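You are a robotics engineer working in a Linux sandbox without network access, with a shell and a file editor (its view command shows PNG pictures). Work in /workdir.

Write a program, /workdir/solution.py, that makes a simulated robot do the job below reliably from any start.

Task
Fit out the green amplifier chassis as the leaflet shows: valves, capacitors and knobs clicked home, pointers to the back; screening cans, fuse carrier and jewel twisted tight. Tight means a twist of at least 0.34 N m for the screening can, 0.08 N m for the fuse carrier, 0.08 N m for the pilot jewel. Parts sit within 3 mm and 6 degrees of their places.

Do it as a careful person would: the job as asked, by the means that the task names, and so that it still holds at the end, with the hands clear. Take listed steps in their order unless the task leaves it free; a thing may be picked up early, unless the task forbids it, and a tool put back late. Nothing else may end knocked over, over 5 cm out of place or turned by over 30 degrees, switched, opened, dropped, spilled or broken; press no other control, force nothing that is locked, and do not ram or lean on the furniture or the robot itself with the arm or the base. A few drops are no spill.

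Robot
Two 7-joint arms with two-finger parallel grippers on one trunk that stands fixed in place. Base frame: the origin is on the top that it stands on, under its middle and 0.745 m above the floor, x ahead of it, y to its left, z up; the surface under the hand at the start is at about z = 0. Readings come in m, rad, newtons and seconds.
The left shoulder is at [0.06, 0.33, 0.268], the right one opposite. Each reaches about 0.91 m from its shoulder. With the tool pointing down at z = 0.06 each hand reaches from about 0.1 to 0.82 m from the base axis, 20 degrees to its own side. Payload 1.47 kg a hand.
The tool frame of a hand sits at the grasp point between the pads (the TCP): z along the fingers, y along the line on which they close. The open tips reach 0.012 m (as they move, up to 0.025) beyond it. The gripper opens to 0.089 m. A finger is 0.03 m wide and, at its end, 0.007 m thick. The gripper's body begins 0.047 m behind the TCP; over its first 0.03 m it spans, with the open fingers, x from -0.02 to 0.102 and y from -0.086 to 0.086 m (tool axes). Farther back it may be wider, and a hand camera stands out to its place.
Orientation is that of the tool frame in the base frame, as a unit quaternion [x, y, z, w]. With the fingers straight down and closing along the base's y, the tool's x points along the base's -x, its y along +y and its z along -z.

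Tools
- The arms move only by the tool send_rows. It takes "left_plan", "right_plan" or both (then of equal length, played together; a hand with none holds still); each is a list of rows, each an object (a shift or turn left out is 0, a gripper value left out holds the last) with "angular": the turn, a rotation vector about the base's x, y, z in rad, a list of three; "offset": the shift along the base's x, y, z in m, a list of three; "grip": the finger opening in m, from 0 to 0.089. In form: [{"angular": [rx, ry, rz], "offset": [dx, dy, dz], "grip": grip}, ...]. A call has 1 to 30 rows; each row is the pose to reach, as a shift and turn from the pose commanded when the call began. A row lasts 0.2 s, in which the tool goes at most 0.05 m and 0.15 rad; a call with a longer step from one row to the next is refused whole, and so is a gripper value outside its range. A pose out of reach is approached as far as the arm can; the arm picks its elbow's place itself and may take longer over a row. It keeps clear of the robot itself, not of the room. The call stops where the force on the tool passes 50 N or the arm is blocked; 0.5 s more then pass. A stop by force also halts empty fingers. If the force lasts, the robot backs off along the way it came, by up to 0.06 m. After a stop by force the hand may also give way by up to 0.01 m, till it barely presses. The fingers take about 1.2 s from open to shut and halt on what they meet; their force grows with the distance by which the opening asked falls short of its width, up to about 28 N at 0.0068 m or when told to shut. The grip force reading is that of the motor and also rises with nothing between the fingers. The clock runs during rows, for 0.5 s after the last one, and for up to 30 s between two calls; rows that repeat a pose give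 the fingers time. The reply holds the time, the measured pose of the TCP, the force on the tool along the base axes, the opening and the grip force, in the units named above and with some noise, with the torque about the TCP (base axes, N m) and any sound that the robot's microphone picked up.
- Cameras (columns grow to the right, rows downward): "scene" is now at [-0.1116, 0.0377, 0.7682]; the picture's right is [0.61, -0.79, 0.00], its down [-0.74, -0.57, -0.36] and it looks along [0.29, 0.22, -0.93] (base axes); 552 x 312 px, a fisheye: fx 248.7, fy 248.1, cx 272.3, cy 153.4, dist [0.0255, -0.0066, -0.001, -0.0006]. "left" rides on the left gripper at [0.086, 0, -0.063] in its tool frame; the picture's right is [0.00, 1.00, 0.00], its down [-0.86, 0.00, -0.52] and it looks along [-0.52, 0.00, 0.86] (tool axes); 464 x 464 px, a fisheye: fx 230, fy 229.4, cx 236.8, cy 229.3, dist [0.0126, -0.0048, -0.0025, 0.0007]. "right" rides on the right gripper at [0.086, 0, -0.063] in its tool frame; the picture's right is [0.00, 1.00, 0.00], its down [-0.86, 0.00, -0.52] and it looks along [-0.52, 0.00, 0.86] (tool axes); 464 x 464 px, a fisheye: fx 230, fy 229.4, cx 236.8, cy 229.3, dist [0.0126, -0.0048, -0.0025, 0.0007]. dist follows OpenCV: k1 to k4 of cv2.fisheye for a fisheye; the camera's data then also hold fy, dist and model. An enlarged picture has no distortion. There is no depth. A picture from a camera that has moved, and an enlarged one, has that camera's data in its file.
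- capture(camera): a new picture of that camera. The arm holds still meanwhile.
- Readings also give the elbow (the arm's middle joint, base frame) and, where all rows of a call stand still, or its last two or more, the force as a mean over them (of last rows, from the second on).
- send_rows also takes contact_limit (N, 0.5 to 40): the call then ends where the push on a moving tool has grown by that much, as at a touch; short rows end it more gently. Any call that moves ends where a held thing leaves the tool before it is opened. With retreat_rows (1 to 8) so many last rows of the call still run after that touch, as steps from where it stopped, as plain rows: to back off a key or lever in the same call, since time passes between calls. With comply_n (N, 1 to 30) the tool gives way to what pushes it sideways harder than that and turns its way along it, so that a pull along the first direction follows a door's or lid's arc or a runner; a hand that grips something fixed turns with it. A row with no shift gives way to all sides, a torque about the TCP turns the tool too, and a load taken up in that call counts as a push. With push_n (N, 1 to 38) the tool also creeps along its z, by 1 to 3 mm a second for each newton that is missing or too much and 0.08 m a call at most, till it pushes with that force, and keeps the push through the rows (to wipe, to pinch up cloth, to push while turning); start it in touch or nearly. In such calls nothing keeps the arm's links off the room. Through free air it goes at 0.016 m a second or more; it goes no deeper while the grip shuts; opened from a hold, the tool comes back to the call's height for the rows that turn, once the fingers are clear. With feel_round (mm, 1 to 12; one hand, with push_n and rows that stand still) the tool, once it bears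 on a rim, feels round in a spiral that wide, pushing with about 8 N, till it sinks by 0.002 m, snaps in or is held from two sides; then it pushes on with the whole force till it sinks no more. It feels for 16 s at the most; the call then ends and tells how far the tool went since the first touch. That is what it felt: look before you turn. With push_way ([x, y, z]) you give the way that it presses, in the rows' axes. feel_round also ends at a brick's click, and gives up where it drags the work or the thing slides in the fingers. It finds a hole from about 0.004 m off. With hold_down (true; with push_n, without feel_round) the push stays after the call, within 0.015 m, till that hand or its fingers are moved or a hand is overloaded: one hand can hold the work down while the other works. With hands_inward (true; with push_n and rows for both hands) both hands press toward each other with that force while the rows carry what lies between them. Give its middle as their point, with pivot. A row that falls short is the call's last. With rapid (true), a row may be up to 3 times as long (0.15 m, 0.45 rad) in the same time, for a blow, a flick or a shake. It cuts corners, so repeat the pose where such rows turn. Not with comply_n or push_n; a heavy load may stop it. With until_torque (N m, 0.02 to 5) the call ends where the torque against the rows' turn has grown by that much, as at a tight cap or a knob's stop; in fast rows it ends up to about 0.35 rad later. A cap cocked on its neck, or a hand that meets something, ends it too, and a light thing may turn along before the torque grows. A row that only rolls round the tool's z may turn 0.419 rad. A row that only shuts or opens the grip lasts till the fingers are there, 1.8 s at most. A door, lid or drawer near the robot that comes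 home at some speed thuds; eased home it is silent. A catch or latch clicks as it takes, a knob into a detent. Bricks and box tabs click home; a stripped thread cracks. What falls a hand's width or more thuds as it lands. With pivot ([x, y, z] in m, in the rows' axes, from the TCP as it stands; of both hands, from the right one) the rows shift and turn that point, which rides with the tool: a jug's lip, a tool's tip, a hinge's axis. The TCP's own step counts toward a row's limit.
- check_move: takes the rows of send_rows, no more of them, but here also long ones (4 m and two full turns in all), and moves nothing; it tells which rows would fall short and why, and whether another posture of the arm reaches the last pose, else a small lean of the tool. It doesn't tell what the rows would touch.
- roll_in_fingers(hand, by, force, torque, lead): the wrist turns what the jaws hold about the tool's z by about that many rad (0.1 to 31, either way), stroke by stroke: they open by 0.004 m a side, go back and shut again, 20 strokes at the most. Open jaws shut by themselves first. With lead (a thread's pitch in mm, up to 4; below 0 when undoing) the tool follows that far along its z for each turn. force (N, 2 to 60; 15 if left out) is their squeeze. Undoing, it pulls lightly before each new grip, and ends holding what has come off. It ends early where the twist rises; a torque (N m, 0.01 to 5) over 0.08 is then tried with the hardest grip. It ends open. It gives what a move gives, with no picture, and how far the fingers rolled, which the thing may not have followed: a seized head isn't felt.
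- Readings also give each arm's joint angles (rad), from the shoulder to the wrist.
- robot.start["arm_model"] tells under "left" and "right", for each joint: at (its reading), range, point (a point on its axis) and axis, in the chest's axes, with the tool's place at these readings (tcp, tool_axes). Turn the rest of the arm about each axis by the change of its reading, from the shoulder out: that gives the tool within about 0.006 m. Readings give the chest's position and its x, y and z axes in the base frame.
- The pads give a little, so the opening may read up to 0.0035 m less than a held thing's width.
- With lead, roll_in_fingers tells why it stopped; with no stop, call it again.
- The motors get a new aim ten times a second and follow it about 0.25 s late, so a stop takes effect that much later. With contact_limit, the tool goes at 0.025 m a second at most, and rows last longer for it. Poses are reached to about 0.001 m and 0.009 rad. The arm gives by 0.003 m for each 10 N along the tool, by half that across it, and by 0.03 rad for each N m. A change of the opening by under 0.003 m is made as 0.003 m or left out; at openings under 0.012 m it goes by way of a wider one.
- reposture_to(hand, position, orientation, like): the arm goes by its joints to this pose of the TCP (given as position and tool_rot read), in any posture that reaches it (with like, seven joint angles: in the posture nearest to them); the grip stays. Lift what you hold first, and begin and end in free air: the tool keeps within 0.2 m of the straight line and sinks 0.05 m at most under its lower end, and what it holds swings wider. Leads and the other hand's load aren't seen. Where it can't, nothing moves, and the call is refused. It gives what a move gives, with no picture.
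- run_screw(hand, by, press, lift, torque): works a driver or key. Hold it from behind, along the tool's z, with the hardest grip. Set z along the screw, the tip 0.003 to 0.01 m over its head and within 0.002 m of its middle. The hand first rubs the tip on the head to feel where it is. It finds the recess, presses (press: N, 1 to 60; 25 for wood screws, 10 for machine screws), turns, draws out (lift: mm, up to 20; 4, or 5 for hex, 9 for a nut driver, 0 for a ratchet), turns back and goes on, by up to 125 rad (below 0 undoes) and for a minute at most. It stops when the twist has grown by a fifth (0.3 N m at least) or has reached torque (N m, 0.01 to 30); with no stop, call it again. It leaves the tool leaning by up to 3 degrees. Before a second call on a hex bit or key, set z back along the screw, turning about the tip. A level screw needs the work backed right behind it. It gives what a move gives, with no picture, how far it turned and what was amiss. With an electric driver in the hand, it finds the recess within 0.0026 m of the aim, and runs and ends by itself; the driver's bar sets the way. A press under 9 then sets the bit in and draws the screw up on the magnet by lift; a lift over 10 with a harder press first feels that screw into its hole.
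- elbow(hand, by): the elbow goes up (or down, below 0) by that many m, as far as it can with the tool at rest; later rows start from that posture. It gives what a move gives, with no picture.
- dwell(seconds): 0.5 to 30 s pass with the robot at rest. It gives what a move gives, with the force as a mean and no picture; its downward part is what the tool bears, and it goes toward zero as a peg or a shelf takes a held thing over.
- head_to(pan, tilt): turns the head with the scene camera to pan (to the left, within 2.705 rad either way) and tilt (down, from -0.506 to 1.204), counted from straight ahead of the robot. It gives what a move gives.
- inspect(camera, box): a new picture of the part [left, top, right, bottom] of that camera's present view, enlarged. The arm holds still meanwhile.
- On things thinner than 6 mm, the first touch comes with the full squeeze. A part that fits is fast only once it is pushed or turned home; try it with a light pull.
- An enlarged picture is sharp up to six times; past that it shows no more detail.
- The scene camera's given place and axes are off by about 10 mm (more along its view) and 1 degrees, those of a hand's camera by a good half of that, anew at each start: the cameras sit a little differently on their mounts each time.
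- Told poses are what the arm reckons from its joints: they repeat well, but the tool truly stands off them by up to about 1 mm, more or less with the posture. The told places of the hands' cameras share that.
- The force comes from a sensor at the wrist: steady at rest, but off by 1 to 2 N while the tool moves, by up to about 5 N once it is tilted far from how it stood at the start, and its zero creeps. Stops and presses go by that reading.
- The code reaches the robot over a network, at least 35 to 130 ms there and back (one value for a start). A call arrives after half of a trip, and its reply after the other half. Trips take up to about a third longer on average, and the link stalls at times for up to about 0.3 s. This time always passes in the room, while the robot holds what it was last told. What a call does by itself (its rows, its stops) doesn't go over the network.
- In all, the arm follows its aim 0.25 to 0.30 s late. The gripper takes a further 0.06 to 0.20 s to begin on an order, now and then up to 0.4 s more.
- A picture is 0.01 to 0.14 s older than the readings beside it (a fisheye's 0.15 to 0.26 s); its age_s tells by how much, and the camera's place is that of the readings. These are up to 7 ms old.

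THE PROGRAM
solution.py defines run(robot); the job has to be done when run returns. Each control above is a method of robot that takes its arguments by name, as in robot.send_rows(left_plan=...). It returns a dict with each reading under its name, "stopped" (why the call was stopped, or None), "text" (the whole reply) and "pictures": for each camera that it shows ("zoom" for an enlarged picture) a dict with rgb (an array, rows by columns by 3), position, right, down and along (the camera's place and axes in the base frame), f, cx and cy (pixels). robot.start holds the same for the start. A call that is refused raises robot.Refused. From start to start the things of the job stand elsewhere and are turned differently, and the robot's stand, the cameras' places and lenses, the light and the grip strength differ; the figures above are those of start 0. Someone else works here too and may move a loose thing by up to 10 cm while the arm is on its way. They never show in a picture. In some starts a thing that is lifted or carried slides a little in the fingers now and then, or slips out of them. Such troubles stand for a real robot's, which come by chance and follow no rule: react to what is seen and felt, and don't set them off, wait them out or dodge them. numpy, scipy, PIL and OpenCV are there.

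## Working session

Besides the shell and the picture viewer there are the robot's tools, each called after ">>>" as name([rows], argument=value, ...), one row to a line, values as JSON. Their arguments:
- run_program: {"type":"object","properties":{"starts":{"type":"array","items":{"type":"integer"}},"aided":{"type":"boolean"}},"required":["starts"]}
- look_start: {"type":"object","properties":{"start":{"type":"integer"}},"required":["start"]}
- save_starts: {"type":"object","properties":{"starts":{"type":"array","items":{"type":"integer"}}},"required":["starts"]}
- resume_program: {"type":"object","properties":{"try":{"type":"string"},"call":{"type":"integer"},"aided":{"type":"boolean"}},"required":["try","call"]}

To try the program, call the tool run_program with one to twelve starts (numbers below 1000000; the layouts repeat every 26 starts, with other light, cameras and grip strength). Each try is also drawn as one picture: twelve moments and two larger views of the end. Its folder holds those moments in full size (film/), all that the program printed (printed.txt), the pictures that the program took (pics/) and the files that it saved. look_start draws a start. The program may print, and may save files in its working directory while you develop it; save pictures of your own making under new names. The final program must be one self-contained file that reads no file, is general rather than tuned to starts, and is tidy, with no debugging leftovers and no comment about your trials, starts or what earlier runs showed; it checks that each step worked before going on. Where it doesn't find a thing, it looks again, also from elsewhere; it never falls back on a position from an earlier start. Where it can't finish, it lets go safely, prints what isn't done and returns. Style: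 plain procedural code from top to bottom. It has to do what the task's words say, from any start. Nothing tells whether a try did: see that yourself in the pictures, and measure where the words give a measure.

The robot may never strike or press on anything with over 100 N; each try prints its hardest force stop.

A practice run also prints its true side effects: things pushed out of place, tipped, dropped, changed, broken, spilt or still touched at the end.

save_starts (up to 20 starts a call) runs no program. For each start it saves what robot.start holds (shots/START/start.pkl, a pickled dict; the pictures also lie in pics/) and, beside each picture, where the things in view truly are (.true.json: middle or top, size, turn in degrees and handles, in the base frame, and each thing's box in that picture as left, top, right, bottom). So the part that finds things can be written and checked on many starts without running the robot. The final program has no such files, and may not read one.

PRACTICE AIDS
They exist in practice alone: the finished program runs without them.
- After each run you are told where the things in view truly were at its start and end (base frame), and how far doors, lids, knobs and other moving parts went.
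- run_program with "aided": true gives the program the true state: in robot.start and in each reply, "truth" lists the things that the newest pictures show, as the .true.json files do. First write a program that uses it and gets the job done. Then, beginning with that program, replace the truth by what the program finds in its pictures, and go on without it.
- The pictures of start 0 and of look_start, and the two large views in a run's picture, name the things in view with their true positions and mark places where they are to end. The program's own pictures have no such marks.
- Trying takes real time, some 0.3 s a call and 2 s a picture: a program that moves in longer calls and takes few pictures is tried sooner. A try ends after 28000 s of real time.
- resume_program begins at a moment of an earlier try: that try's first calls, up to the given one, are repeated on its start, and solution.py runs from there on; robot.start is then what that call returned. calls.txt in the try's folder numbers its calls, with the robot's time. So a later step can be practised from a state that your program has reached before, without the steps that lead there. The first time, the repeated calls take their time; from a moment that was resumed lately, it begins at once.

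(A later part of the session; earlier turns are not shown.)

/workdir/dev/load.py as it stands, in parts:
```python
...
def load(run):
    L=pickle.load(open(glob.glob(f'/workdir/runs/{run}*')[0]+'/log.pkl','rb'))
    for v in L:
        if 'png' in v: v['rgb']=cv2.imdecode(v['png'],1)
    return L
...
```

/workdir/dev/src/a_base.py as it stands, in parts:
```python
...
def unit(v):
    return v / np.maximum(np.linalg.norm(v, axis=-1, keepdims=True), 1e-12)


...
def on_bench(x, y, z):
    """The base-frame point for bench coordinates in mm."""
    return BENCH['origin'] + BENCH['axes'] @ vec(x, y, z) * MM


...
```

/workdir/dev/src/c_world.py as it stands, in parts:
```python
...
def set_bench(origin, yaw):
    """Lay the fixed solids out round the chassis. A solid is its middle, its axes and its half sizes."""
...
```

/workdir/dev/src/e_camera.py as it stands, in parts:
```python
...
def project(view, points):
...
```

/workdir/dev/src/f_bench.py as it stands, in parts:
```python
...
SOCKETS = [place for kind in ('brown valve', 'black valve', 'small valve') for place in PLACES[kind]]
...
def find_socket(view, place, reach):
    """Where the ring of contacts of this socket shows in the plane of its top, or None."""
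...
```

```bash
cd /workdir; ls; ls dev dev/src runs; wc -l dev/src/*; cat dev/build.sh
```

```text
dev
pics
runs
shots
solution.py
start0
dev:
build.sh
cal0.pkl
cal2.pkl
cal5.pkl
core0.py
e1.py
e10.py
e11.py
e12.py
e13.py
e14.py
e2.py
e3.py
e4.py
e5.py
e6.py
e7.py
e8.py
e9.py
ik0.py
kin.py
last.sh
lib0.py
load.py
m1.py
m2.py
m3.py
m4.py
m5.py
m6.py
mont.py
ortho.py
src
tab.py
v.png
x0.py

dev/src:
a_base.py
b_arm.py
c_world.py
d_motion.py
e_camera.py
f_bench.py
z_dev.py

runs:
003_start1
004_start0
005_start0
006_start0
007_start0
007_start2
007_start5
008_start0
009_start0
010_start0
011_start2
012_start10
013_start10
014_start10
015_start8
016_start8
017_start24
018_start10
019_start10
019_start3
019_start5
019_start8
   69 dev/src/a_base.py
  101 dev/src/b_arm.py
  103 dev/src/c_world.py
  146 dev/src/d_motion.py
   98 dev/src/e_camera.py
  106 dev/src/f_bench.py
   23 dev/src/z_dev.py
  646 total
#!/bin/bash
cd /workdir; cat dev/src/[a-y]_*.py dev/src/z_dev.py "$@" > solution.py; python3 -c "import ast;ast.parse(open('solution.py').read())"
```

```bash
cd /workdir; cat dev/src/a_base.py dev/src/b_arm.py dev/src/c_world.py
```

```text
"""Fit out the green amplifier chassis.

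The program finds the chassis, calibrates the hand cameras on its sockets and surveys the bench.
Then it takes the parts in the leaflet's order: it looks at each from close by, stands it up if it
lies, brings it over its place and pushes or twists it home. All lengths are in metres unless a
table says mm. The bench frame has its origin on the table under the middle of the chassis, x along
the row of sockets towards the small ones and y to the back.
"""
import cv2
import numpy as np
from scipy.optimize import least_squares
from scipy.sparse.csgraph import dijkstra
from scipy.spatial.transform import Rotation

MM = 0.001
UP = np.array([0.0, 0.0, 1.0])
HANDS = ('left', 'right')
NOW = {}        # the robot and its latest readings
BENCH = {}      # the bench frame and the fixed solids round it
PARTS = []      # the parts as last seen, loose or fitted
HELD = {}       # hand -> the part in it, with its pose in the tool frame
MOUNTS = {}     # hand -> where its camera sits, and the correction to that
RANDOM = np.random.default_rng(1)


# ---------------------------------------------------------------- geometry

def vec(*values):
    return np.array(values, float)


def unit(v):
    return v / np.maximum(np.linalg.norm(v, axis=-1, keepdims=True), 1e-12)


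def turn(vector):
    return Rotation.from_rotvec(vector).as_matrix()


def turn_between(start, end):
    return Rotation.from_matrix(end @ start.T).as_rotvec()


def about_z(angle):
    c, s, o = np.cos(angle), np.sin(angle), np.zeros(np.shape(angle))
    return np.stack([c, -s, o, s, c, o, o, o, o + 1], -1).reshape(np.shape(angle) + (3, 3))


def about_y(angle):
    c, s, o = np.cos(angle), np.sin(angle), np.zeros(np.shape(angle))
    return np.stack([c, o, s, o, o + 1, o, -s, o, c], -1).reshape(np.shape(angle) + (3, 3))


def frame(z, x=(1.0, 0.02, 0.01)):
    """Axes with this z, and with their x as near to the given one as can be."""
    z = unit(np.asarray(z, float))
    x = unit(x - z * np.dot(z, x))
    return np.stack([x, np.cross(z, x), z], -1)


def on_bench(x, y, z):
    """The base-frame point for bench coordinates in mm."""
    return BENCH['origin'] + BENCH['axes'] @ vec(x, y, z) * MM


def in_bench(points):
    return (points - BENCH['origin']) @ BENCH['axes'] / MM


# ---------------------------------------------------------------- the arms

UPPER_ARM, FOREARM, WRIST = vec(0.0525, 0, 0.293), vec(-0.0775, 0, 0.3425), vec(-0.076, 0, 0.2468)
SHOULDER = {'left': vec(0.06, 0.33, 0.268), 'right': vec(0.06, -0.33, 0.268)}
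JOINT_SIGN = {'left': vec(-1, 1, -1, 1, -1, 1, -1), 'right': np.ones(7)}
JOINT_LOW = vec(-2.9, -1.9, -2.9, 0.05, -2.9, -1.5, -2.9)
JOINT_HIGH = vec(2.9, 1.9, 2.9, 3.05, 2.9, 2.4, 2.9)
JOINT_WEIGHT = vec(1, 1, 1, 1, 0.8, 0.8, 0.6)


def forward(hand, joints):
    """Tool position and axes, elbow, wrist and the forearm's direction for one or many postures."""
    q = np.moveaxis(joints * JOINT_SIGN[hand], -1, 0)
    upper = about_z(q[0]) @ about_y(q[1]) @ about_z(q[2])
    fore = upper @ about_y(q[3])
    last = fore @ about_z(q[4]) @ about_y(q[5])
    elbow = SHOULDER[hand] + upper @ UPPER_ARM
    wrist = elbow + fore @ FOREARM
    return wrist + last @ WRIST, last @ about_z(q[6] + np.pi), elbow, wrist, fore[..., 2]


def within_limits(joints):
    return ((joints > JOINT_LOW) & (joints < JOINT_HIGH)).all(-1)


def postures(hand, position, axes, count=90):
    """The postures that reach a tool pose, sampled over the last joint."""
    q7 = np.tile(np.linspace(-2.85, 2.85, count), 2)
    last = axes @ about_z(-q7 - np.pi)
    span = position - last @ WRIST - SHOULDER[hand]
    a, b = np.linalg.norm(UPPER_ARM), np.linalg.norm(FOREARM)
    bend = ((span ** 2).sum(1) - a * a - b * b) / (2 * a * b)
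    q4 = np.arccos(bend.clip(-1, 1)) + np.arctan2(*UPPER_ARM[::2]) - np.arctan2(*FOREARM[::2])
    local = about_y(-q4) @ UPPER_ARM + FOREARM
    u, v = (span * last[:, :, 0]).sum(1), (span * last[:, :, 2]).sum(1)
    share = local[:, 2] / np.hypot(u, v)
    good = (np.abs(bend) < 0.985) & (np.abs(share) < 1)
    angle = np.arctan2(u, v) + np.repeat([1, -1], count) * np.arccos(share.clip(-1, 1))
    z = np.sin(angle)[:, None] * last[:, :, 0] + np.cos(angle)[:, None] * last[:, :, 2]
    x = (span - local[:, 2:] * z) / local[:, :1]
    fore = np.stack([x, np.cross(z, x), z], -1)
    y = np.einsum('nji,nj->ni', fore, last[:, :, 1])
    q5, q6 = np.arctan2(-y[:, 0], y[:, 1]), (2 - angle) % (2 * np.pi) - 2
    upper = fore @ about_y(-q4)
    found = []
    for s in (1, -1):
        q1 = np.arctan2(s * upper[:, 1, 2], s * upper[:, 0, 2])
        q3 = np.arctan2(s * upper[:, 2, 1], -s * upper[:, 2, 0])
        q = np.c_[q1, s * np.arccos(upper[:, 2, 2].clip(-1, 1)), q3, q4, q5, q6, q7] * JOINT_SIGN[hand]
        found.append(q[good & within_limits(q)])
    return np.vstack(found)


def awkwardness(hand, joints):
    """Low for a posture with the elbow up and the joints well inside their ranges."""
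    room = np.minimum(joints - JOINT_LOW, JOINT_HIGH - joints)
    return (4 * (0.57 - forward(hand, joints)[2][..., 2]) + 0.15 * joints[..., 2] ** 2
            + 0.12 * joints[..., 4] ** 2 + 0.05 * joints[..., 0] ** 2 + 2 * (0.2 - room).clip(0).sum(-1))


def follow(hand, joints, position, axes):
    """The posture in which the arm arrives when rows lead it to a pose nearby, or None."""
    for _ in range(25):
        p, r = forward(hand, joints + np.vstack([np.zeros(7), 1e-5 * np.eye(7)]))[:2]
        error = np.r_[position - p[0], 0.3 * turn_between(r[0], axes)]
        if np.linalg.norm(error) < 3e-4:
            return joints if within_limits(joints) else None
        spin = (r[1:] @ r[0].T)[:, [2, 0, 1], [1, 2, 0]]
        slope = np.c_[p[1:] - p[0], 0.3 * spin].T / 1e-5
        step = slope.T @ np.linalg.solve(slope @ slope.T + 1e-4 * np.eye(6), error)
        joints = joints + step * min(1.0, 0.25 / np.abs(step).max())
    return None


def fingertip(gap):
    """How far the fingertips reach beyond the TCP at this opening."""
    return np.sqrt(0.055 ** 2 - (gap / 2 - 0.0089) ** 2) - 0.030


def hand_balls(gap):
    """The gripper as balls (x, y, z, radius) in the tool frame."""
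    tip, half = fingertip(gap) / MM, gap / 2 / MM
    balls = [(0, 0, -130, 39), (0, 0, -165, 42), (-44, 0, -100, 24), (88, 0, -83, 27), (55, 0, -112, 14)]
    for s in (1, -1):
        balls += [(x, s * (half + y), tip, 0) for x in (-15, -5, 5, 15) for y in (0, 6)]
        balls += [(x, s * (half + 3.5), tip - z, 3.5) for x in (-11.5, 11.5) for z in (7, 16, 26, 38)]
        balls += [(x, s * (half + 5.5), tip - z, 5.5) for x in (-4, 4) for z in (14, 25)]
        balls += [(0, s * (half + 10), -20, 11), (0, s * (half + 20), -38, 14), (0, s * (half + 30), -57, 16),
                  (0, s * 32, -70, 24), (0, s * 11, -70, 24), (0, s * 24, -100, 31), (0, s * 40, -165, 18)]
    return np.array(balls) * MM


def arm_balls(hand, joints):
    """The arm from the flange back to the elbow, as centres (..., n, 3) and radii."""
    position, axes, elbow, wrist, along = forward(hand, joints)
    centres = [position - back * axes[..., 2] for back in (0.205, 0.25)]
    centres += [wrist - back * along for back in (0, 0.07, 0.14, 0.21, 0.28)]
    centres += [elbow, elbow + 0.35 * (SHOULDER[hand] - elbow)]
    return np.stack(centres, -2), vec(50, 55, 70, 62, 56, 58, 66, 82, 68) * MM


# ---------------------------------------------------------------- the room

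BOARD_TOP = 12
BOXES = {                                   # bench mm: x, y and z from and to
    'board': (-401, 400, -160, 120, 0, BOARD_TOP),
    'chassis': (-160, 160, -85, 85, 0, 62),
    'transformer': (-151, -80, 28, 83, 0, 124),
    'choke': (76, 138, 32, 79, 0, 112),
    'rack': (-322, -200, -105, 92, 0, 27),
    'block': (324, 365, -95, -53, 0, 32),
    'cloth': (-700, -446, -380, -64, 0, 60),
    'back wall': (-900, 1300, 378, 600, 0, 1500),
    'side wall': (-900, -715, -600, 600, 0, 1500),
    'cabinet': (790, 1300, -100, 600, 0, 300),
}
PLACES = {                                  # bench mm: x, y, and the radius and top of the fitting there
    'knob': [(x, -62, 5, 77) for x in (128, 80, 32, -16)],
    'jewel': [(-73, -62, 10, 82)],
    'fuse': [(-129, -62, 9.5, 82)],
    'capacitor': [(-36, 52, 21.5, 80), (19, 52, 21.5, 80)],
    'small valve': [(x, -8, 11.5, 76) for x in (39, 85, 131)],
    'can': [(x, -8, 11.5, 76) for x in (39, 85, 131)],
    'black valve': [(-16, -8, 16.5, 76), (-71, -8, 16.5, 76)],
    'brown valve': [(-126, -8, 16.5, 76)],
}


def box(x0, x1, y0, y1, z0, z1):
    middle = on_bench((x0 + x1) / 2, (y0 + y1) / 2, (z0 + z1) / 2)
    return middle, BENCH['axes'], vec(x1 - x0, y1 - y0, z1 - z0) * MM / 2


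def rod(start, end, radius):
    return (start + end) / 2, frame(end - start), vec(radius, np.linalg.norm(end - start) / 2)


def set_bench(origin, yaw):
    """Lay the fixed solids out round the chassis. A solid is its middle, its axes and its half sizes."""
    BENCH.update(origin=origin, yaw=yaw, axes=about_z(yaw))
    solids = {name: box(*limits) for name, limits in BOXES.items()}
    for x, y, radius, top in {place for places in PLACES.values() for place in places}:
        solids[x, y] = rod(on_bench(x, y, 60), on_bench(x, y, top), radius * MM)
    solids['leaflet'] = (on_bench(0, 288, 122), BENCH['axes'] @ turn([-0.48, 0, 0]), vec(213, 40, 190) * MM)
    solids['poster'] = box(-260, 260, 325, 400, 0, 370)
    solids['pole foot'] = rod(vec(0, 0, 0), vec(0, 0, 0.04), 0.053)
    solids['pole neck'] = rod(vec(0, 0, 0), vec(0, 0, 0.12), 0.042)
    solids['bracket'] = (vec(-0.022, 0.003, 0.115), np.eye(3), vec(0.112, 0.033, 0.018))
    solids['pole'] = rod(vec(0.01, 0.005, 0.1), vec(-0.03, 0.005, 0.7), 0.028)
    solids['head'] = rod(vec(-0.06, 0, 0.66), vec(-0.06, 0, 0.9), 0.12)
    for hand, top in SHOULDER.items():
        solids[hand, 'foot'] = rod(top * (1, 1, 0), top * (1, 1, 0.06), 0.064)
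        solids[hand, 'column'] = rod(top * (1, 1, 0), top, 0.056)
        solids[hand, 'shoulder'] = rod(top - 0.075 * UP, top + 0.07 * UP, 0.095)
    BENCH['solids'] = solids


def distance(points, solid):
    middle, axes, half = solid
    q = np.abs((points - middle) @ axes)
    if len(half) == 2:
        q = np.stack([np.hypot(q[..., 0], q[..., 1]), q[..., 2]], -1)
    q = q - half
    return np.linalg.norm(q.clip(0), axis=-1) + q.max(-1).clip(None, 0)


def clearance(centres, radii, solids, far=0.04):
    """The room between sets of balls (..., n, 3) and the table or the solids, up to far."""
    flat = centres.reshape(-1, 3)
    radius = np.broadcast_to(radii, centres.shape[:-1]).ravel()
    room = (flat[:, 2] - radius).clip(None, far)
    low, high = flat - (radius + far)[:, None], flat + (radius + far)[:, None]
    lowest, highest = low.min(0), high.max(0)
    for middle, axes, half in solids:
        extent = np.abs(axes) @ half[[0, -2, -1]]
        if (lowest < middle + extent).all() and (highest > middle - extent).all():
            near = np.flatnonzero(((low < middle + extent) & (high > middle - extent)).all(1))
            room[near] = np.minimum(room[near], distance(flat[near], (middle, axes, half)) - radius[near])
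    return room.reshape(centres.shape[:-1]).min(-1)


def obstacles(hand, but=()):
    """All that this hand must keep clear of, the other arm included."""
    other = HANDS[hand == 'left']
    position, axes, elbow, wrist, _ = forward(other, joints_of(other))
    solids = [solid for name, solid in BENCH['solids'].items() if not any(name is b or name == b for b in but)]
    solids += [rod(position + 0.03 * axes[:, 2], position - 0.3 * axes[:, 2], 0.11),
               rod(wrist, elbow, 0.11), rod(elbow, SHOULDER[other], 0.085)]
    return solids + [solid for part in PARTS if not any(part is b for b in but) for solid in part_solids(part)]


def arm_room(hand, joints, balls, solids):
    """The clearance of the arm and of the balls at its tool, for postures (n, 7)."""
    position, axes, elbow = forward(hand, joints)[:3]
    at_tool = position[:, None] + balls[:, :3] @ axes.transpose(0, 2, 1)
    on_arm, radii = arm_balls(hand, joints)
    outer = np.concatenate([at_tool, on_arm[:, :3]], 1) - SHOULDER[hand]
    upper = (elbow - SHOULDER[hand])[:, None]
    share = ((outer * upper).sum(-1) / (upper ** 2).sum(-1)).clip(0, 1)
    own = np.linalg.norm(outer - share[..., None] * upper, axis=-1) - np.r_[balls[:, 3], radii[:3]] - 0.065
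    room = clearance(np.concatenate([at_tool, on_arm], 1), np.r_[balls[:, 3], radii], solids)
    return np.minimum(room, own.min(-1))
```

```bash
cd /workdir; cat dev/src/d_motion.py dev/src/e_camera.py
```

```text
# ---------------------------------------------------------------- motion

PARKED = {'left': vec(-1.5, -0.2, 0, 1.9, 0, 1.4, 1.5), 'right': vec(0.25, -0.8, 0, 2.12, 0, 1.82, -1.9)}


def call(name, **arguments):
    reply = getattr(NOW['robot'], name)(**arguments)
    NOW.update(reply)
    return reply


def joints_of(hand):
    return np.array(NOW[hand + '_joint angles'], float)


def pose_of(hand):
    return np.array(NOW[hand + '_position'], float), Rotation.from_quat(NOW[hand + '_tool_rot']).as_matrix()


def gap_of(hand):
    return NOW[hand + '_finger_gap']


def send(hand, rows, **options):
    return call('send_rows', **{hand + '_plan': rows}, **options)


def set_grip(hand, gap):
    return send(hand, [{'grip': float(gap)}])


def slide(hand, position, axes=None, step=0.035, **options):
    """Move the tool along a straight line. True unless the robot stopped on the way."""
    while True:
        here, now = pose_of(hand)
        shift, spin = position - here, np.zeros(3) if axes is None else turn_between(now, axes)
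        count = max(1, int(np.ceil(max(np.linalg.norm(shift) / step, np.linalg.norm(spin) / 0.13))))
        rows = [{'offset': (shift * k / count).tolist(), 'angular': (spin * k / count).tolist()}
                for k in range(1, min(count, 30) + 1)]
        if send(hand, rows, **options)['stopped']:
            return False
        if count <= 30:
            return True


def tool_balls(hand):
    """The gripper as it is now, with the part that it holds."""
    balls = hand_balls(gap_of(hand))
    return np.vstack([balls, part_balls(HELD[hand])]) if hand in HELD else balls


def swing_is_clear(hand, start, end, balls, solids, margins):
    """Whether the straight way in joint space is clear, and stays near the tool's straight line."""
    share = np.linspace(0, 1, int(np.abs(end - start).max() / 0.035) + 3)[:, None]
    joints = start + share * (end - start)
    way = forward(hand, joints)[0]
    if np.linalg.norm(way - way[0] - share * (way[-1] - way[0]), axis=1).max() > 0.15:
        return False
    if way[:, 2].min() < min(way[0, 2], way[-1, 2]) - 0.035:
        return False
    gone = [np.linalg.norm(way - way[k], axis=1) + 0.1 * np.abs(joints - joints[k]).max(1) for k in (0, -1)]
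    needed = np.minimum(0.02, np.minimum(margins[0] + 0.1 * gone[0], margins[1] + 0.1 * gone[1]) - 0.003)
    return bool((arm_room(hand, joints, balls, solids) > needed).all())


def find_way(hand, start, goal, balls, solids):
    """Postures to pass through on the way to the goal, the goal being the last; None if there is no way."""
    nodes = [start, goal]
    for joints in (start, goal):
        position, axes = forward(hand, joints)[:2]
        inward = unit(SHOULDER[hand] - position) * (1, 1, 0)
        for shift in (0.07 * UP, 0.16 * UP, 0.1 * UP + 0.08 * inward, 0.1 * UP - 0.1 * inward, -0.1 * axes[:, 2]):
            nodes.append(follow(hand, joints, position + shift, axes))
    for share in (0, 0.25, 0.5, 0.75, 1):
        q = start + share * (goal - start)
        nodes += [vec(q[0] + q[2], lean, 0, bend, 0, np.pi - lean - bend, q[6])
                  for lean, bend in ((-0.1, 2.0), (-0.4, 2.1), (0.2, 1.6))]
        nodes += list(q + (0, -0.2, 0, -0.2, 0, 0, 0) + 0.4 * RANDOM.standard_normal((6, 7)))
    nodes = np.array(nodes[:2] + [q for q in nodes[2:] if q is not None and within_limits(q)])
    room = arm_room(hand, nodes, balls, solids)
    keep = np.r_[True, True, room[2:] > 0.012]
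    nodes, room = nodes[keep], room[keep]
    change = np.abs(nodes[:, None] - nodes) * JOINT_WEIGHT
    cost, checked = change.max(-1) + 0.15 * change.sum(-1) + 0.6, set()
    for _ in range(400):
        total, before = dijkstra(cost, indices=1, return_predecessors=True)
        if not np.isfinite(total[0]):
            break
        way = [0]
        while way[-1] != 1:
            way.append(before[way[-1]])
        for a, b in zip(way, way[1:]):
            if (a, b) not in checked and not swing_is_clear(hand, nodes[a], nodes[b], balls, solids, room[[a, b]]):
                cost[a, b] = cost[b, a] = 0
                break
            checked.add((a, b))
        else:
            return nodes[way[1:]]
    return None


def swing(hand, joints, pose=None):
    position, axes = pose or forward(hand, joints)[:2]
    try:
        reply = call('reposture_to', hand=hand, position=position.tolist(), like=joints.tolist(),
                     orientation=Rotation.from_matrix(axes).as_quat().tolist())
    except NOW['robot'].Refused:
        return False
    return not reply['stopped']


def travel(hand, goal, pose=None):
    """Take the arm through free air to a posture, and to the exact tool pose if one is given."""
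    for _ in range(3):
        was_holding = hand in HELD and gap_of(hand) > 0.005
        way = find_way(hand, joints_of(hand), goal, tool_balls(hand), obstacles(hand))
        if way is not None and all(swing(hand, q) for q in way[:-1]) and swing(hand, goal, pose):
            return True
        if was_holding and not holding(hand):
            break
    return False


def take_turn(hand):
    """Park the other arm, so that this one has the bench to itself."""
    other = HANDS[hand == 'left']
    if np.linalg.norm(pose_of(other)[0] - forward(other, PARKED[other])[0]) > 0.02:
        travel(other, PARKED[other])


def best_posture(hand, position, axes, balls, solids, margin, near=None):
    """The easiest clear posture for a tool pose, with its cost; (None, inf) if there is none."""
    options = postures(hand, position, axes)
    if len(options):
        cost = awkwardness(hand, options)
        if near is not None:
            cost = cost + 0.3 * (np.abs(options - near) * JOINT_WEIGHT).max(1)
        order = np.argsort(cost)
        order = np.r_[order[:4], order[4:40:3]]
        room = arm_room(hand, options[order], balls, solids)
        cost = np.where(room > margin, cost[order] - 15 * room, np.inf)
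        if cost.min() < 4:
            return options[order[cost.argmin()]], cost.min()
    return None, np.inf


# ---------------------------------------------------------------- cameras

def told_view(picture):
    view = dict(picture, eye=np.array(picture['position'], float))
    view['axes'] = np.stack([picture['right'], picture['down'], picture['along']], -1).astype(float)
    return view


def corrected(view, correction):
    return dict(view, eye=view['eye'] + view['axes'] @ correction[:3], axes=view['axes'] @ turn(correction[3:6]))


def note_mounts(pictures):
    for hand in HANDS:
        view, (position, axes) = told_view(pictures[hand]), pose_of(hand)
        MOUNTS[hand] = dict(view, eye=axes.T @ (view['eye'] - position), axes=axes.T @ view['axes'], fix=np.zeros(6))


def view_from(hand, position, axes):
    """The hand camera's view with the tool at this pose, without a picture."""
    mount = MOUNTS[hand]
    return corrected(dict(mount, eye=position + axes @ mount['eye'], axes=axes @ mount['axes']), mount['fix'])


def project(view, points):
    local = (points - view['eye']) @ view['axes']
    if view.get('model') != 'fisheye':
        return local[..., :2] / local[..., 2:].clip(1e-3) * view['f'] + (view['cx'], view['cy'])
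    angle = np.arctan2(np.linalg.norm(local[..., :2], axis=-1, keepdims=True), local[..., 2:])
    radius = angle * np.polyval([*view['dist'][::-1], 1], angle ** 2)
    return unit(local[..., :2]) * radius * (view['f'], view['fy']) + (view['cx'], view['cy'])


def sample(image, pixels):
    """The image's values at pixel positions (rows, columns, 2); 0 outside it."""
    pixels = pixels.astype(np.float32)
    return cv2.remap(image, pixels[..., 0], pixels[..., 1], cv2.INTER_LINEAR)


def grid(middle, axes, half, step):
    """Points (rows, columns, 3) on the plane through the middle along the first two axes."""
    count = np.round(np.broadcast_to(half, 2) / step).astype(int)
    x, y = np.meshgrid(np.arange(-count[0], count[0] + 1) * step, np.arange(-count[1], count[1] + 1) * step)
    return middle + x[..., None] * axes[:, 0] + y[..., None] * axes[:, 1]


def zoom(hand, point, half):
    """An enlarged picture of what lies within about half of the point, or None if that is out of view."""
    view = view_from(hand, *pose_of(hand))
    u, v = project(view, point)
    size = np.clip(view['f'] * half / np.linalg.norm(point - view['eye']), 20, 150)
    height, width = view['rgb'].shape[:2]
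    if not (10 < u < width - 10 and 10 < v < height - 10):
        return None
    u, v = np.clip(u, size, width - size), np.clip(v, size, height - size)
    reply = call('inspect', camera=hand, box=[int(u - size), int(v - size), int(u + size), int(v + size)])
    return dict(corrected(told_view(reply['pictures']['zoom']), MOUNTS[hand]['fix']), hand=hand)


def go_and_settle(hand, joints, pose=None):
    if not travel(hand, joints, pose):
        return False
    call('dwell', seconds=0.5)
    return True


def in_sight(eyes, point, solids):
    """Whether no solid stands between each eye and the point."""
    share = np.linspace(0, 1, 40)[:, None]
    first = point + 0.025 * unit(eyes - point)
    return clearance(first[:, None] + share * (eyes - first)[:, None], 0.004 + 0.008 * (1 - share[:, 0]), solids) > 0


def look_at(hand, point, reach, side=UP, but=()):
    """Bring the camera to about this far from the point, and as near to this side of it as it can get."""
    sides = [UP] + [vec(np.sin(off) * np.cos(a), np.sin(off) * np.sin(a), np.cos(off))
                    for off in np.radians([16, 32, 46, 58]) for a in np.arange(16) * np.pi / 8]
    eyes = np.array([point + reach * more * s for s in sides for more in (1, 1.3, 1.7)])
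    eyes = eyes[in_sight(eyes, point, obstacles(hand, but))]
    mount, (here, now), options = MOUNTS[hand], pose_of(hand), []
    for eye in eyes:
        cost = 3 * np.arccos(min(1, unit(eye - point) @ side)) + 1.5 * np.log(np.linalg.norm(eye - point) / reach)
        for axes in frame(point - eye) @ about_z(np.arange(12) * np.pi / 6) @ about_y(0.12):
            position = eye - axes @ mount['eye']
            if np.linalg.norm(position - 0.25 * axes[:, 2] - SHOULDER[hand]) < 0.7:
                options.append((cost + 0.3 * np.arccos(min(1, (np.sum(axes * now) - 1) / 2 + 1e-9)), position, axes))
    options.sort(key=lambda option: option[0])
    balls, solids, found = tool_balls(hand), obstacles(hand), []
    for cost, position, axes in options:
        if len(found) >= 12 or (found and cost > min(f[0] for f in found)):
            break
        if clearance(position + balls[:, :3] @ axes.T, balls[:, 3], solids) > 0.025:
            joints, ease = best_posture(hand, position, axes, balls, solids, 0.015, joints_of(hand))
            if joints is not None:
                found.append((cost + ease, joints))
    return any(go_and_settle(hand, joints) for _, joints in sorted(found, key=lambda f: f[0])[:3])
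```

```bash
cd /workdir; cat dev/src/f_bench.py dev/src/z_dev.py dev/load.py; cat dev/e14.py
```

```text
# ---------------------------------------------------------------- the chassis and the calibration

SOCKETS = [place for kind in ('brown valve', 'black valve', 'small valve') for place in PLACES[kind]]


def match_chassis(view, middle, half, step, yaws):
    """Origin and yaw of the chassis, roughly, from its green top and its light sockets; or None."""
    points = grid(vec(*middle[:2], 0.066), np.eye(3), half, step)
    red, green, blue = np.log(sample(view['rgb'], project(view, points)) + np.float32(8)).transpose(2, 0, 1)
    greenness = green - (red + blue) / 2
    image = np.dstack([((greenness - np.median(greenness)) / 0.14).clip(-0.2, 1), green])
    best = (0.55, None)
    for yaw in yaws:
        x, y, _ = (grid(np.zeros(3), np.eye(3), 0.212, step) @ about_z(yaw) / MM).transpose(2, 0, 1)
        top, rim = (np.abs(x) < 160) & (np.abs(y) < 85), (np.abs(x) < 182) & (np.abs(y) < 107)
        light, dark = [np.any([np.hypot(x - s[0], y - s[1]) < 14 for s in group], 0)
                       for group in (SOCKETS[3:], SOCKETS[:3])]
        painted = top & ~light & ~dark & ~((np.abs(x) > 78) & (y > 28))
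        pattern = np.dstack([painted / painted.sum() - (rim & ~top) / (rim & ~top).sum(),
                             0.2 * (light / light.sum() - dark / dark.sum())])
        _, score, _, (u, v) = cv2.minMaxLoc(cv2.matchTemplate(image, pattern.astype(np.float32), cv2.TM_CCORR))
        if score > best[0]:
            best = (score, (points[v + len(x) // 2, u + len(x) // 2] * (1, 1, 0), yaw))
    return best[1]


def find_chassis():
    for pan, tilt in ((0.5, 1.0), (0.0, 0.9), (1.0, 0.9), (-0.5, 0.9), (0.5, 0.7)):
        call('head_to', pan=pan, tilt=tilt)
        view = told_view(call('capture', camera='scene')['pictures']['scene'])
        found = match_chassis(view, vec(0.45, 0.1), (0.55, 0.7), 0.004, np.radians(np.arange(-180, 180, 3)))
        if found:
            set_bench(*found)
            return True
    return False


def find_socket(view, place, reach):
    """Where the ring of contacts of this socket shows in the plane of its top, or None."""
    step, octal = 0.0002, place[2] > 14
    if octal:
        dots = [(8.7 * np.cos(a), 8.7 * np.sin(a), 1.6) for a in np.arange(8) * np.pi / 4]
    else:
        dots = [(6.1 * np.cos(a), 6.1 * np.sin(a), 1.05) for a in np.arange(9) * np.pi / 5] + [(0, 0, 2.8)]
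    half = 0.0124 if octal else 0.009
    flat = grid(np.zeros(3), np.eye(3), half, step) / MM
    pattern = sum(((r - np.hypot(flat[..., 0] - x, flat[..., 1] - y)) / 0.4 + 0.5).clip(0, 1) for x, y, r in dots)
    middle = on_bench(place[0], place[1], place[3])
    patch = sample(view['rgb'][..., 1], project(view, grid(middle, BENCH['axes'], half + reach, step)))
    match = cv2.matchTemplate(patch.astype(np.float32), (pattern if octal else -pattern).astype(np.float32),
                              cv2.TM_CCOEFF_NORMED)
    _, best, _, (u, v) = cv2.minMaxLoc(match)
    if best < 0.6 or min(u, v) == 0 or max(u, v) == len(match) - 1:
        return None
    return middle + BENCH['axes'] @ vec(u - len(match) // 2, v - len(match) // 2, 0) * step


def adjust(hand, sightings):
    """Fit the camera's mount and the chassis to the sightings. Returns their scatter and the chassis."""
    def misses(x):
        shift, turned, errors = BENCH['origin'] + x[6:9], about_z(BENCH['yaw'] + x[9]), []
        for view, direction, place in sightings:
            view = corrected(view, x)
            local = (shift + turned @ vec(place[0], place[1], place[3]) * MM - view['eye']) @ view['axes']
            errors.append(np.cross(local, direction) / 0.0003)
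        return np.r_[np.ravel(errors), (x[:6] + MOUNTS[hand]['fix']) / np.repeat([0.006, 0.012], 3), x[8] / 0.003]
    fit = least_squares(misses, np.zeros(10), loss='soft_l1', x_scale=0.01)
    return fit.x, 0.0003 * np.median(np.abs(fit.fun[:-7]))


def calibrate(hand):
    """Look at the sockets from several sides; correct the camera's mount and the bench frame."""
    middle = 0 if hand == 'left' else 75
    sightings, views = [], 0
    for yaw, lean, height, shift in ((1.6, 0.1, 0.33, 0), (0.2, 0.3, 0.24, -60), (-1.2, 0, 0.23, 50),
                                     (-2.6, 0.4, 0.25, 0), (-3.6, 0, 0.3, 40), (2.2, 0.5, 0.22, 50),
                                     (0.9, 0, 0.23, 30), (-0.6, 0.4, 0.28, 0), (3.0, 0.2, 0.26, 60)):
        axes = about_z(BENCH['yaw'] + yaw) @ about_y(np.pi - lean)
        position = on_bench(middle + shift * (hand == 'left'), -20, 0) + (height + 0.06) * UP
        position = position - axes @ MOUNTS[hand]['eye']
        joints, _ = best_posture(hand, position, axes, tool_balls(hand), obstacles(hand), 0.02, joints_of(hand))
        if joints is None or not go_and_settle(hand, joints):
            continue
        if not sightings and not BENCH.get('exact'):
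            wide = told_view(call('capture', camera=hand)['pictures'][hand])
            found = match_chassis(wide, BENCH['origin'], 0.27, 0.002, BENCH['yaw'] + np.radians(np.arange(-6, 7)))
            if found:
                set_bench(*found)
        for group in (SOCKETS[:3], SOCKETS[3:]):
            view = zoom(hand, on_bench(np.mean([place[0] for place in group]), -8, 76), 0.085)
            for place in group if view else ():
                seen = find_socket(view, place, 0.02)
                if seen is not None:
                    sightings.append((view, unit((seen - view['eye']) @ view['axes']), place))
        views += 1
        if views >= 6 and len(sightings) >= 24:
            break
    if len(sightings) < 12:
        return False
    change, scatter = adjust(hand, sightings)
    MOUNTS[hand]['fix'] = MOUNTS[hand]['fix'] + change[:6]
    set_bench(BENCH['origin'] + change[6:9], BENCH['yaw'] + change[9])
    BENCH['exact'] = True
    return scatter < 0.0006


import pickle, time
np.set_printoptions(precision=3, suppress=True, linewidth=170)
LOG=[]; TRUTH={}
_call=call
def call(name, **a):
    t0=NOW.get('clock',0); q0={h:joints_of(h) for h in HANDS}
    try: r=_call(name,**a)
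    except Exception as e:
        print('REFUSED',name,str(e)[:200]); raise
    if name=='reposture_to':
        h=a['hand']; err=np.abs(joints_of(h)-a['like']).max()
        if VERB or err>0.1 or r['stopped']: print('  swing %s dq %.2f dt %.1f err %.2f'%(h,np.abs(q0[h]-a['like']).max(),r['clock']-t0,err),(1000*(pose_of(h)[0]-a['position'])).round(1),r['stopped'] or '')
    if 'truth' in r: NOW['truth']=r['truth']
    return r
VERB=True
def keep(view,tag,**k):
    if view is None: return None
    v={a:b for a,b in view.items() if a!='rgb'}; v.update(k); v['tag']=tag; v['png']=cv2.imencode('.png',view['rgb'])[1]; v['truth']=NOW.get('truth'); v['clock']=NOW['clock']
    for h in HANDS: v[h]=(pose_of(h),joints_of(h),gap_of(h))
    v['bench']=(BENCH['origin'],BENCH['yaw']); LOG.append(v); return view
def save(): pickle.dump(LOG,open('log.pkl','wb'))
def wide(hand):
    return dict(corrected(told_view(call('capture',camera=hand)['pictures'][hand]),MOUNTS[hand]['fix']),hand=hand)
import glob,pickle,json,sys,time
exec(''.join(open(f).read() for f in sorted(glob.glob('/workdir/dev/src/[a-y]_*.py'))))
np.set_printoptions(precision=3,suppress=True,linewidth=170)
def std_bench(s): set_bench(vec(0.4555,0.2494,0)+(0.0355*vec(1,1,0) if s%26==2 else 0),np.radians(-135))
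def load(run):
    L=pickle.load(open(glob.glob(f'/workdir/runs/{run}*')[0]+'/log.pkl','rb'))
    for v in L:
        if 'png' in v: v['rgb']=cv2.imdecode(v['png'],1)
    return L
def montage(ims,cols,out='/workdir/dev/v.png',scale=1):
    ims=[cv2.resize(np.ascontiguousarray(i),None,fx=scale,fy=scale,interpolation=cv2.INTER_AREA) if scale!=1 else i for i in ims]
    h=max(i.shape[0] for i in ims); w=max(i.shape[1] for i in ims); M=np.zeros((-(-len(ims)//cols)*h,cols*w,3),np.uint8)
    for k,i in enumerate(ims): r,c=divmod(k,cols); M[r*h:r*h+i.shape[0],c*w:c*w+i.shape[1]]=i if i.ndim==3 else i[...,None]
    cv2.imwrite(out,M[:,:,::-1])
def draw_solid(im,v,solid,col=(255,255,0)):
    m,ax,h=solid
    if len(h)==3:
        import itertools
        for a in range(3):
            for s in itertools.product((1,-1),repeat=2):
                P=np.zeros((12,3)); P[:,a]=np.linspace(-1,1,12); P[:,[i for i in range(3) if i!=a]]=s; P=m+(P*h)@ax.T
                if ((P-v['eye'])@v['axes'][:,2]>0.02).all(): cv2.polylines(im,[(project(v,P)*16).astype(np.int32)],False,col,1,cv2.LINE_AA,4)
    else:
        t=np.linspace(0,6.3,40)
        for s in (1,-1):
            P=m+np.c_[h[0]*np.cos(t),h[0]*np.sin(t),s*h[1]+0*t]@ax.T
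            if ((P-v['eye'])@v['axes'][:,2]>0.02).all(): cv2.polylines(im,[(project(v,P)*16).astype(np.int32)],False,col,1,cv2.LINE_AA,4)
def ray(v,uv):
    x=(uv[0]-v['cx'])/v['f']; y=(uv[1]-v['cy'])/v.get('fy',v['f']) if v.get('model') else (uv[1]-v['cy'])/v['f']
    if v.get('model'):
        td=np.hypot(x,y); t=td
        for _ in range(8): t=td/np.polyval([*v['dist'][::-1],1],t*t)
        return v['axes']@vec(np.sin(t)*x/td,np.sin(t)*y/td,np.cos(t))
    return v['axes']@unit(vec(x,y,1))
def tri(*obs):
    M=np.zeros((3,3)); b=np.zeros(3)
    for v,uv in obs: d=ray(v,uv); Q=np.eye(3)-np.outer(d,d); M+=Q; b+=Q@v['eye']
    P=np.linalg.solve(M,b); return in_bench(P).round(1),round(1000*max(np.linalg.norm(np.cross(P-v['eye'],ray(v,uv))) for v,uv in obs),1)
def onz(v,uv,z):
    d=ray(v,uv); return in_bench(v['eye']+d*(z*MM+BENCH['origin'][2]-v['eye'][2])/d[2]).round(1)
def plane(v,P0,ex,ey,xr,yr,res,tick=20):
    xs=np.arange(xr[0],xr[1],res); ys=np.arange(yr[1],yr[0],-res); X,Y=np.meshgrid(xs,ys)
    P=BENCH['origin']+((vec(*P0)+X[...,None]*vec(*ex)+Y[...,None]*vec(*ey))*MM)@BENCH['axes'].T
    im=sample(v['rgb'],project(v,P)).copy()
    for x in np.arange(np.ceil(xr[0]/tick)*tick,xr[1],tick):
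        c=int((x-xr[0])/res); cv2.putText(im,'%d'%x,(c+2,12),0,0.36,(255,255,0))
        for y in np.arange(np.ceil(yr[0]/tick)*tick,yr[1],tick):
            r=int((yr[1]-y)/res); cv2.circle(im,(c,r),1,(255,255,0),-1)
            if x<xr[0]+tick: cv2.putText(im,'%d'%y,(2,r-2),0,0.36,(255,255,0))
    return im
def part_solids(part): return []
def holding(hand): return True
VERB=False
def run(robot):
    NOW.update(robot.start,robot=robot); note_mounts(robot.start['pictures'])
    print(find_chassis(),BENCH['origin'],np.degrees(BENCH['yaw']))
    hand='left'; take_turn(hand); first=True
    for yaw, lean, height, x, y in ((1.6,0.1,0.3,0,-10),(1.6,0,0.14,-70,-40),(1.6,0,0.14,85,-40),(0.1,0,0.15,100,-20),(0.1,0,0.15,-30,-20),(-1.5,0,0.15,-70,10),(-1.5,0,0.15,85,10),(-1.5,0,0.28,0,0),(-3.0,0,0.15,40,-20),(-3.0,0,0.15,-110,-20),(-3.0,0.5,0.24,-130,-20),(1.6,-0.6,0.2,60,60),(0.8,0.5,0.22,100,80),(-1.5,0.5,0.2,-40,-100),(0.1,0.0,0.28,0,-20)):
        axes = about_z(BENCH['yaw'] + yaw) @ about_y(np.pi - lean)
        position = on_bench(x, y, 76) + height * UP - axes @ MOUNTS[hand]['eye']
        joints, _ = best_posture(hand, position, axes, tool_balls(hand), obstacles(hand), 0.012, joints_of(hand))
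        if joints is None or not go_and_settle(hand, joints): print('skip',yaw,lean,height); continue
        if first:
            found = match_chassis(wide(hand), BENCH['origin'], 0.27, 0.002, BENCH['yaw'] + np.radians(np.arange(-6, 7))); set_bench(*found); first=False
        for group in (SOCKETS[:3], SOCKETS[3:]):
            keep(zoom(hand, on_bench(np.mean([place[0] for place in group]), -8, 76), 0.08),'cal')
    save()
```

```bash
cd /workdir; cat > dev/m7.py <<'EOF'
exec(open('/workdir/dev/load.py').read())
import os
def sight(run):
    L=load(run); set_bench(*L[-1]['bench']); S=[]
    for k,v in enumerate(L):
        for place in SOCKETS:
            u=project(v,on_bench(place[0],place[1],76))
            if u.min()<25 or u.max()>440: continue
            seen=find_socket(v,place,0.02)
            if seen is not None: S.append((dict(eye=v['eye'],axes=v['axes'],k=k,tool=v['left'][0],q=v['left'][1]),unit((seen-v['eye'])@v['axes']),place))
    return S,L[-1]['bench']
D={s:sight('019_start%d'%s) for s in (10,8,3,5)}
pickle.dump(D,open('dev/sight.pkl','wb'))
for s,(S,b) in D.items(): print(s,len(S),len({v['k'] for v,_,_ in S}))
EOF
python3 dev/m7.py; cat runs/019_start10/printed.txt | head -30; ls runs/019_start10; python3 -c "
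import json;d=json.load(open('shots/10/pics/000_left.true.json'));print(str(d)[:1500])"
```

```text
10 81 22
8 79 22
3 79 22
5 78 22
True [0.482 0.252 0.   ] -135.0
  swing left dq 0.47 dt 2.1 err 0.36 [ 0.2  0.6 -0.1] 
  swing left dq 2.96 dt 4.3 err 0.14 [ 0.3 -0.3 -0.1] 
calls.txt
film
film.png
log.pkl
pics
printed.txt
solution.py
{'time_s': 0.0, 'things': [{'name': 'brown-footed valve', 'centre': [0.844, 0.254, 0.016], 'size': [0.032, 0.032, 0.09], 'yaw': -43.0, 'tilt': 91, 'foot_top_z': [-0.004, 0.035], 'box': [171, 320, 201, 342]}, {'name': 'black-footed valve', 'centre': [0.658, 0.459, 0.06], 'size': [0.032, 0.032, 0.09], 'yaw': -135.0, 'tilt': 0, 'foot_top_z': [0.015, 0.105], 'box': [264, 277, 287, 318]}, {'name': 'black-footed valve', 'centre': [0.504, 0.644, 0.016], 'size': [0.032, 0.032, 0.09], 'yaw': -101.0, 'tilt': 91, 'foot_top_z': [-0.004, 0.035], 'box': [359, 184, 392, 232]}, {'name': 'small glass valve', 'centre': [0.66, 0.361, 0.049], 'size': [0.021, 0.021, 0.056], 'yaw': -135.0, 'tilt': 0, 'foot_top_z': [0.021, 0.077], 'box': [215, 281, 228, 305]}, {'name': 'screening can', 'centre': [0.563, 0.152, 0.021], 'size': [0.029, 0.029, 0.069], 'yaw': -85.0, 'tilt': 78, 'foot_top_z': [-0.004, 0.046], 'box': [104, 228, 120, 259]}, {'name': 'small glass valve', 'centre': [0.61, 0.411, 0.049], 'size': [0.021, 0.021, 0.056], 'yaw': -135.0, 'tilt': 0, 'foot_top_z': [0.021, 0.077], 'box': [243, 261, 256, 286]}, {'name': 'screening can', 'centre': [0.423, -0.023, 0.015], 'size': [0.029, 0.029, 0.069], 'yaw': -8.0, 'tilt': 90, 'foot_top_z': [-0.004, 0.033], 'box': [17, 171, 42, 193]}, {'name': 'small glass valve', 'centre': [0.561, 0.46, 0.049], 'size': [0.021, 0.021, 0.056], 'yaw': -135.0, 'tilt': 0, 'foot_top_z': [0.021, 0.077], 'box': [271, 238, 289, 264]}, {'name':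 'screening can', 'centre': [0.106
```

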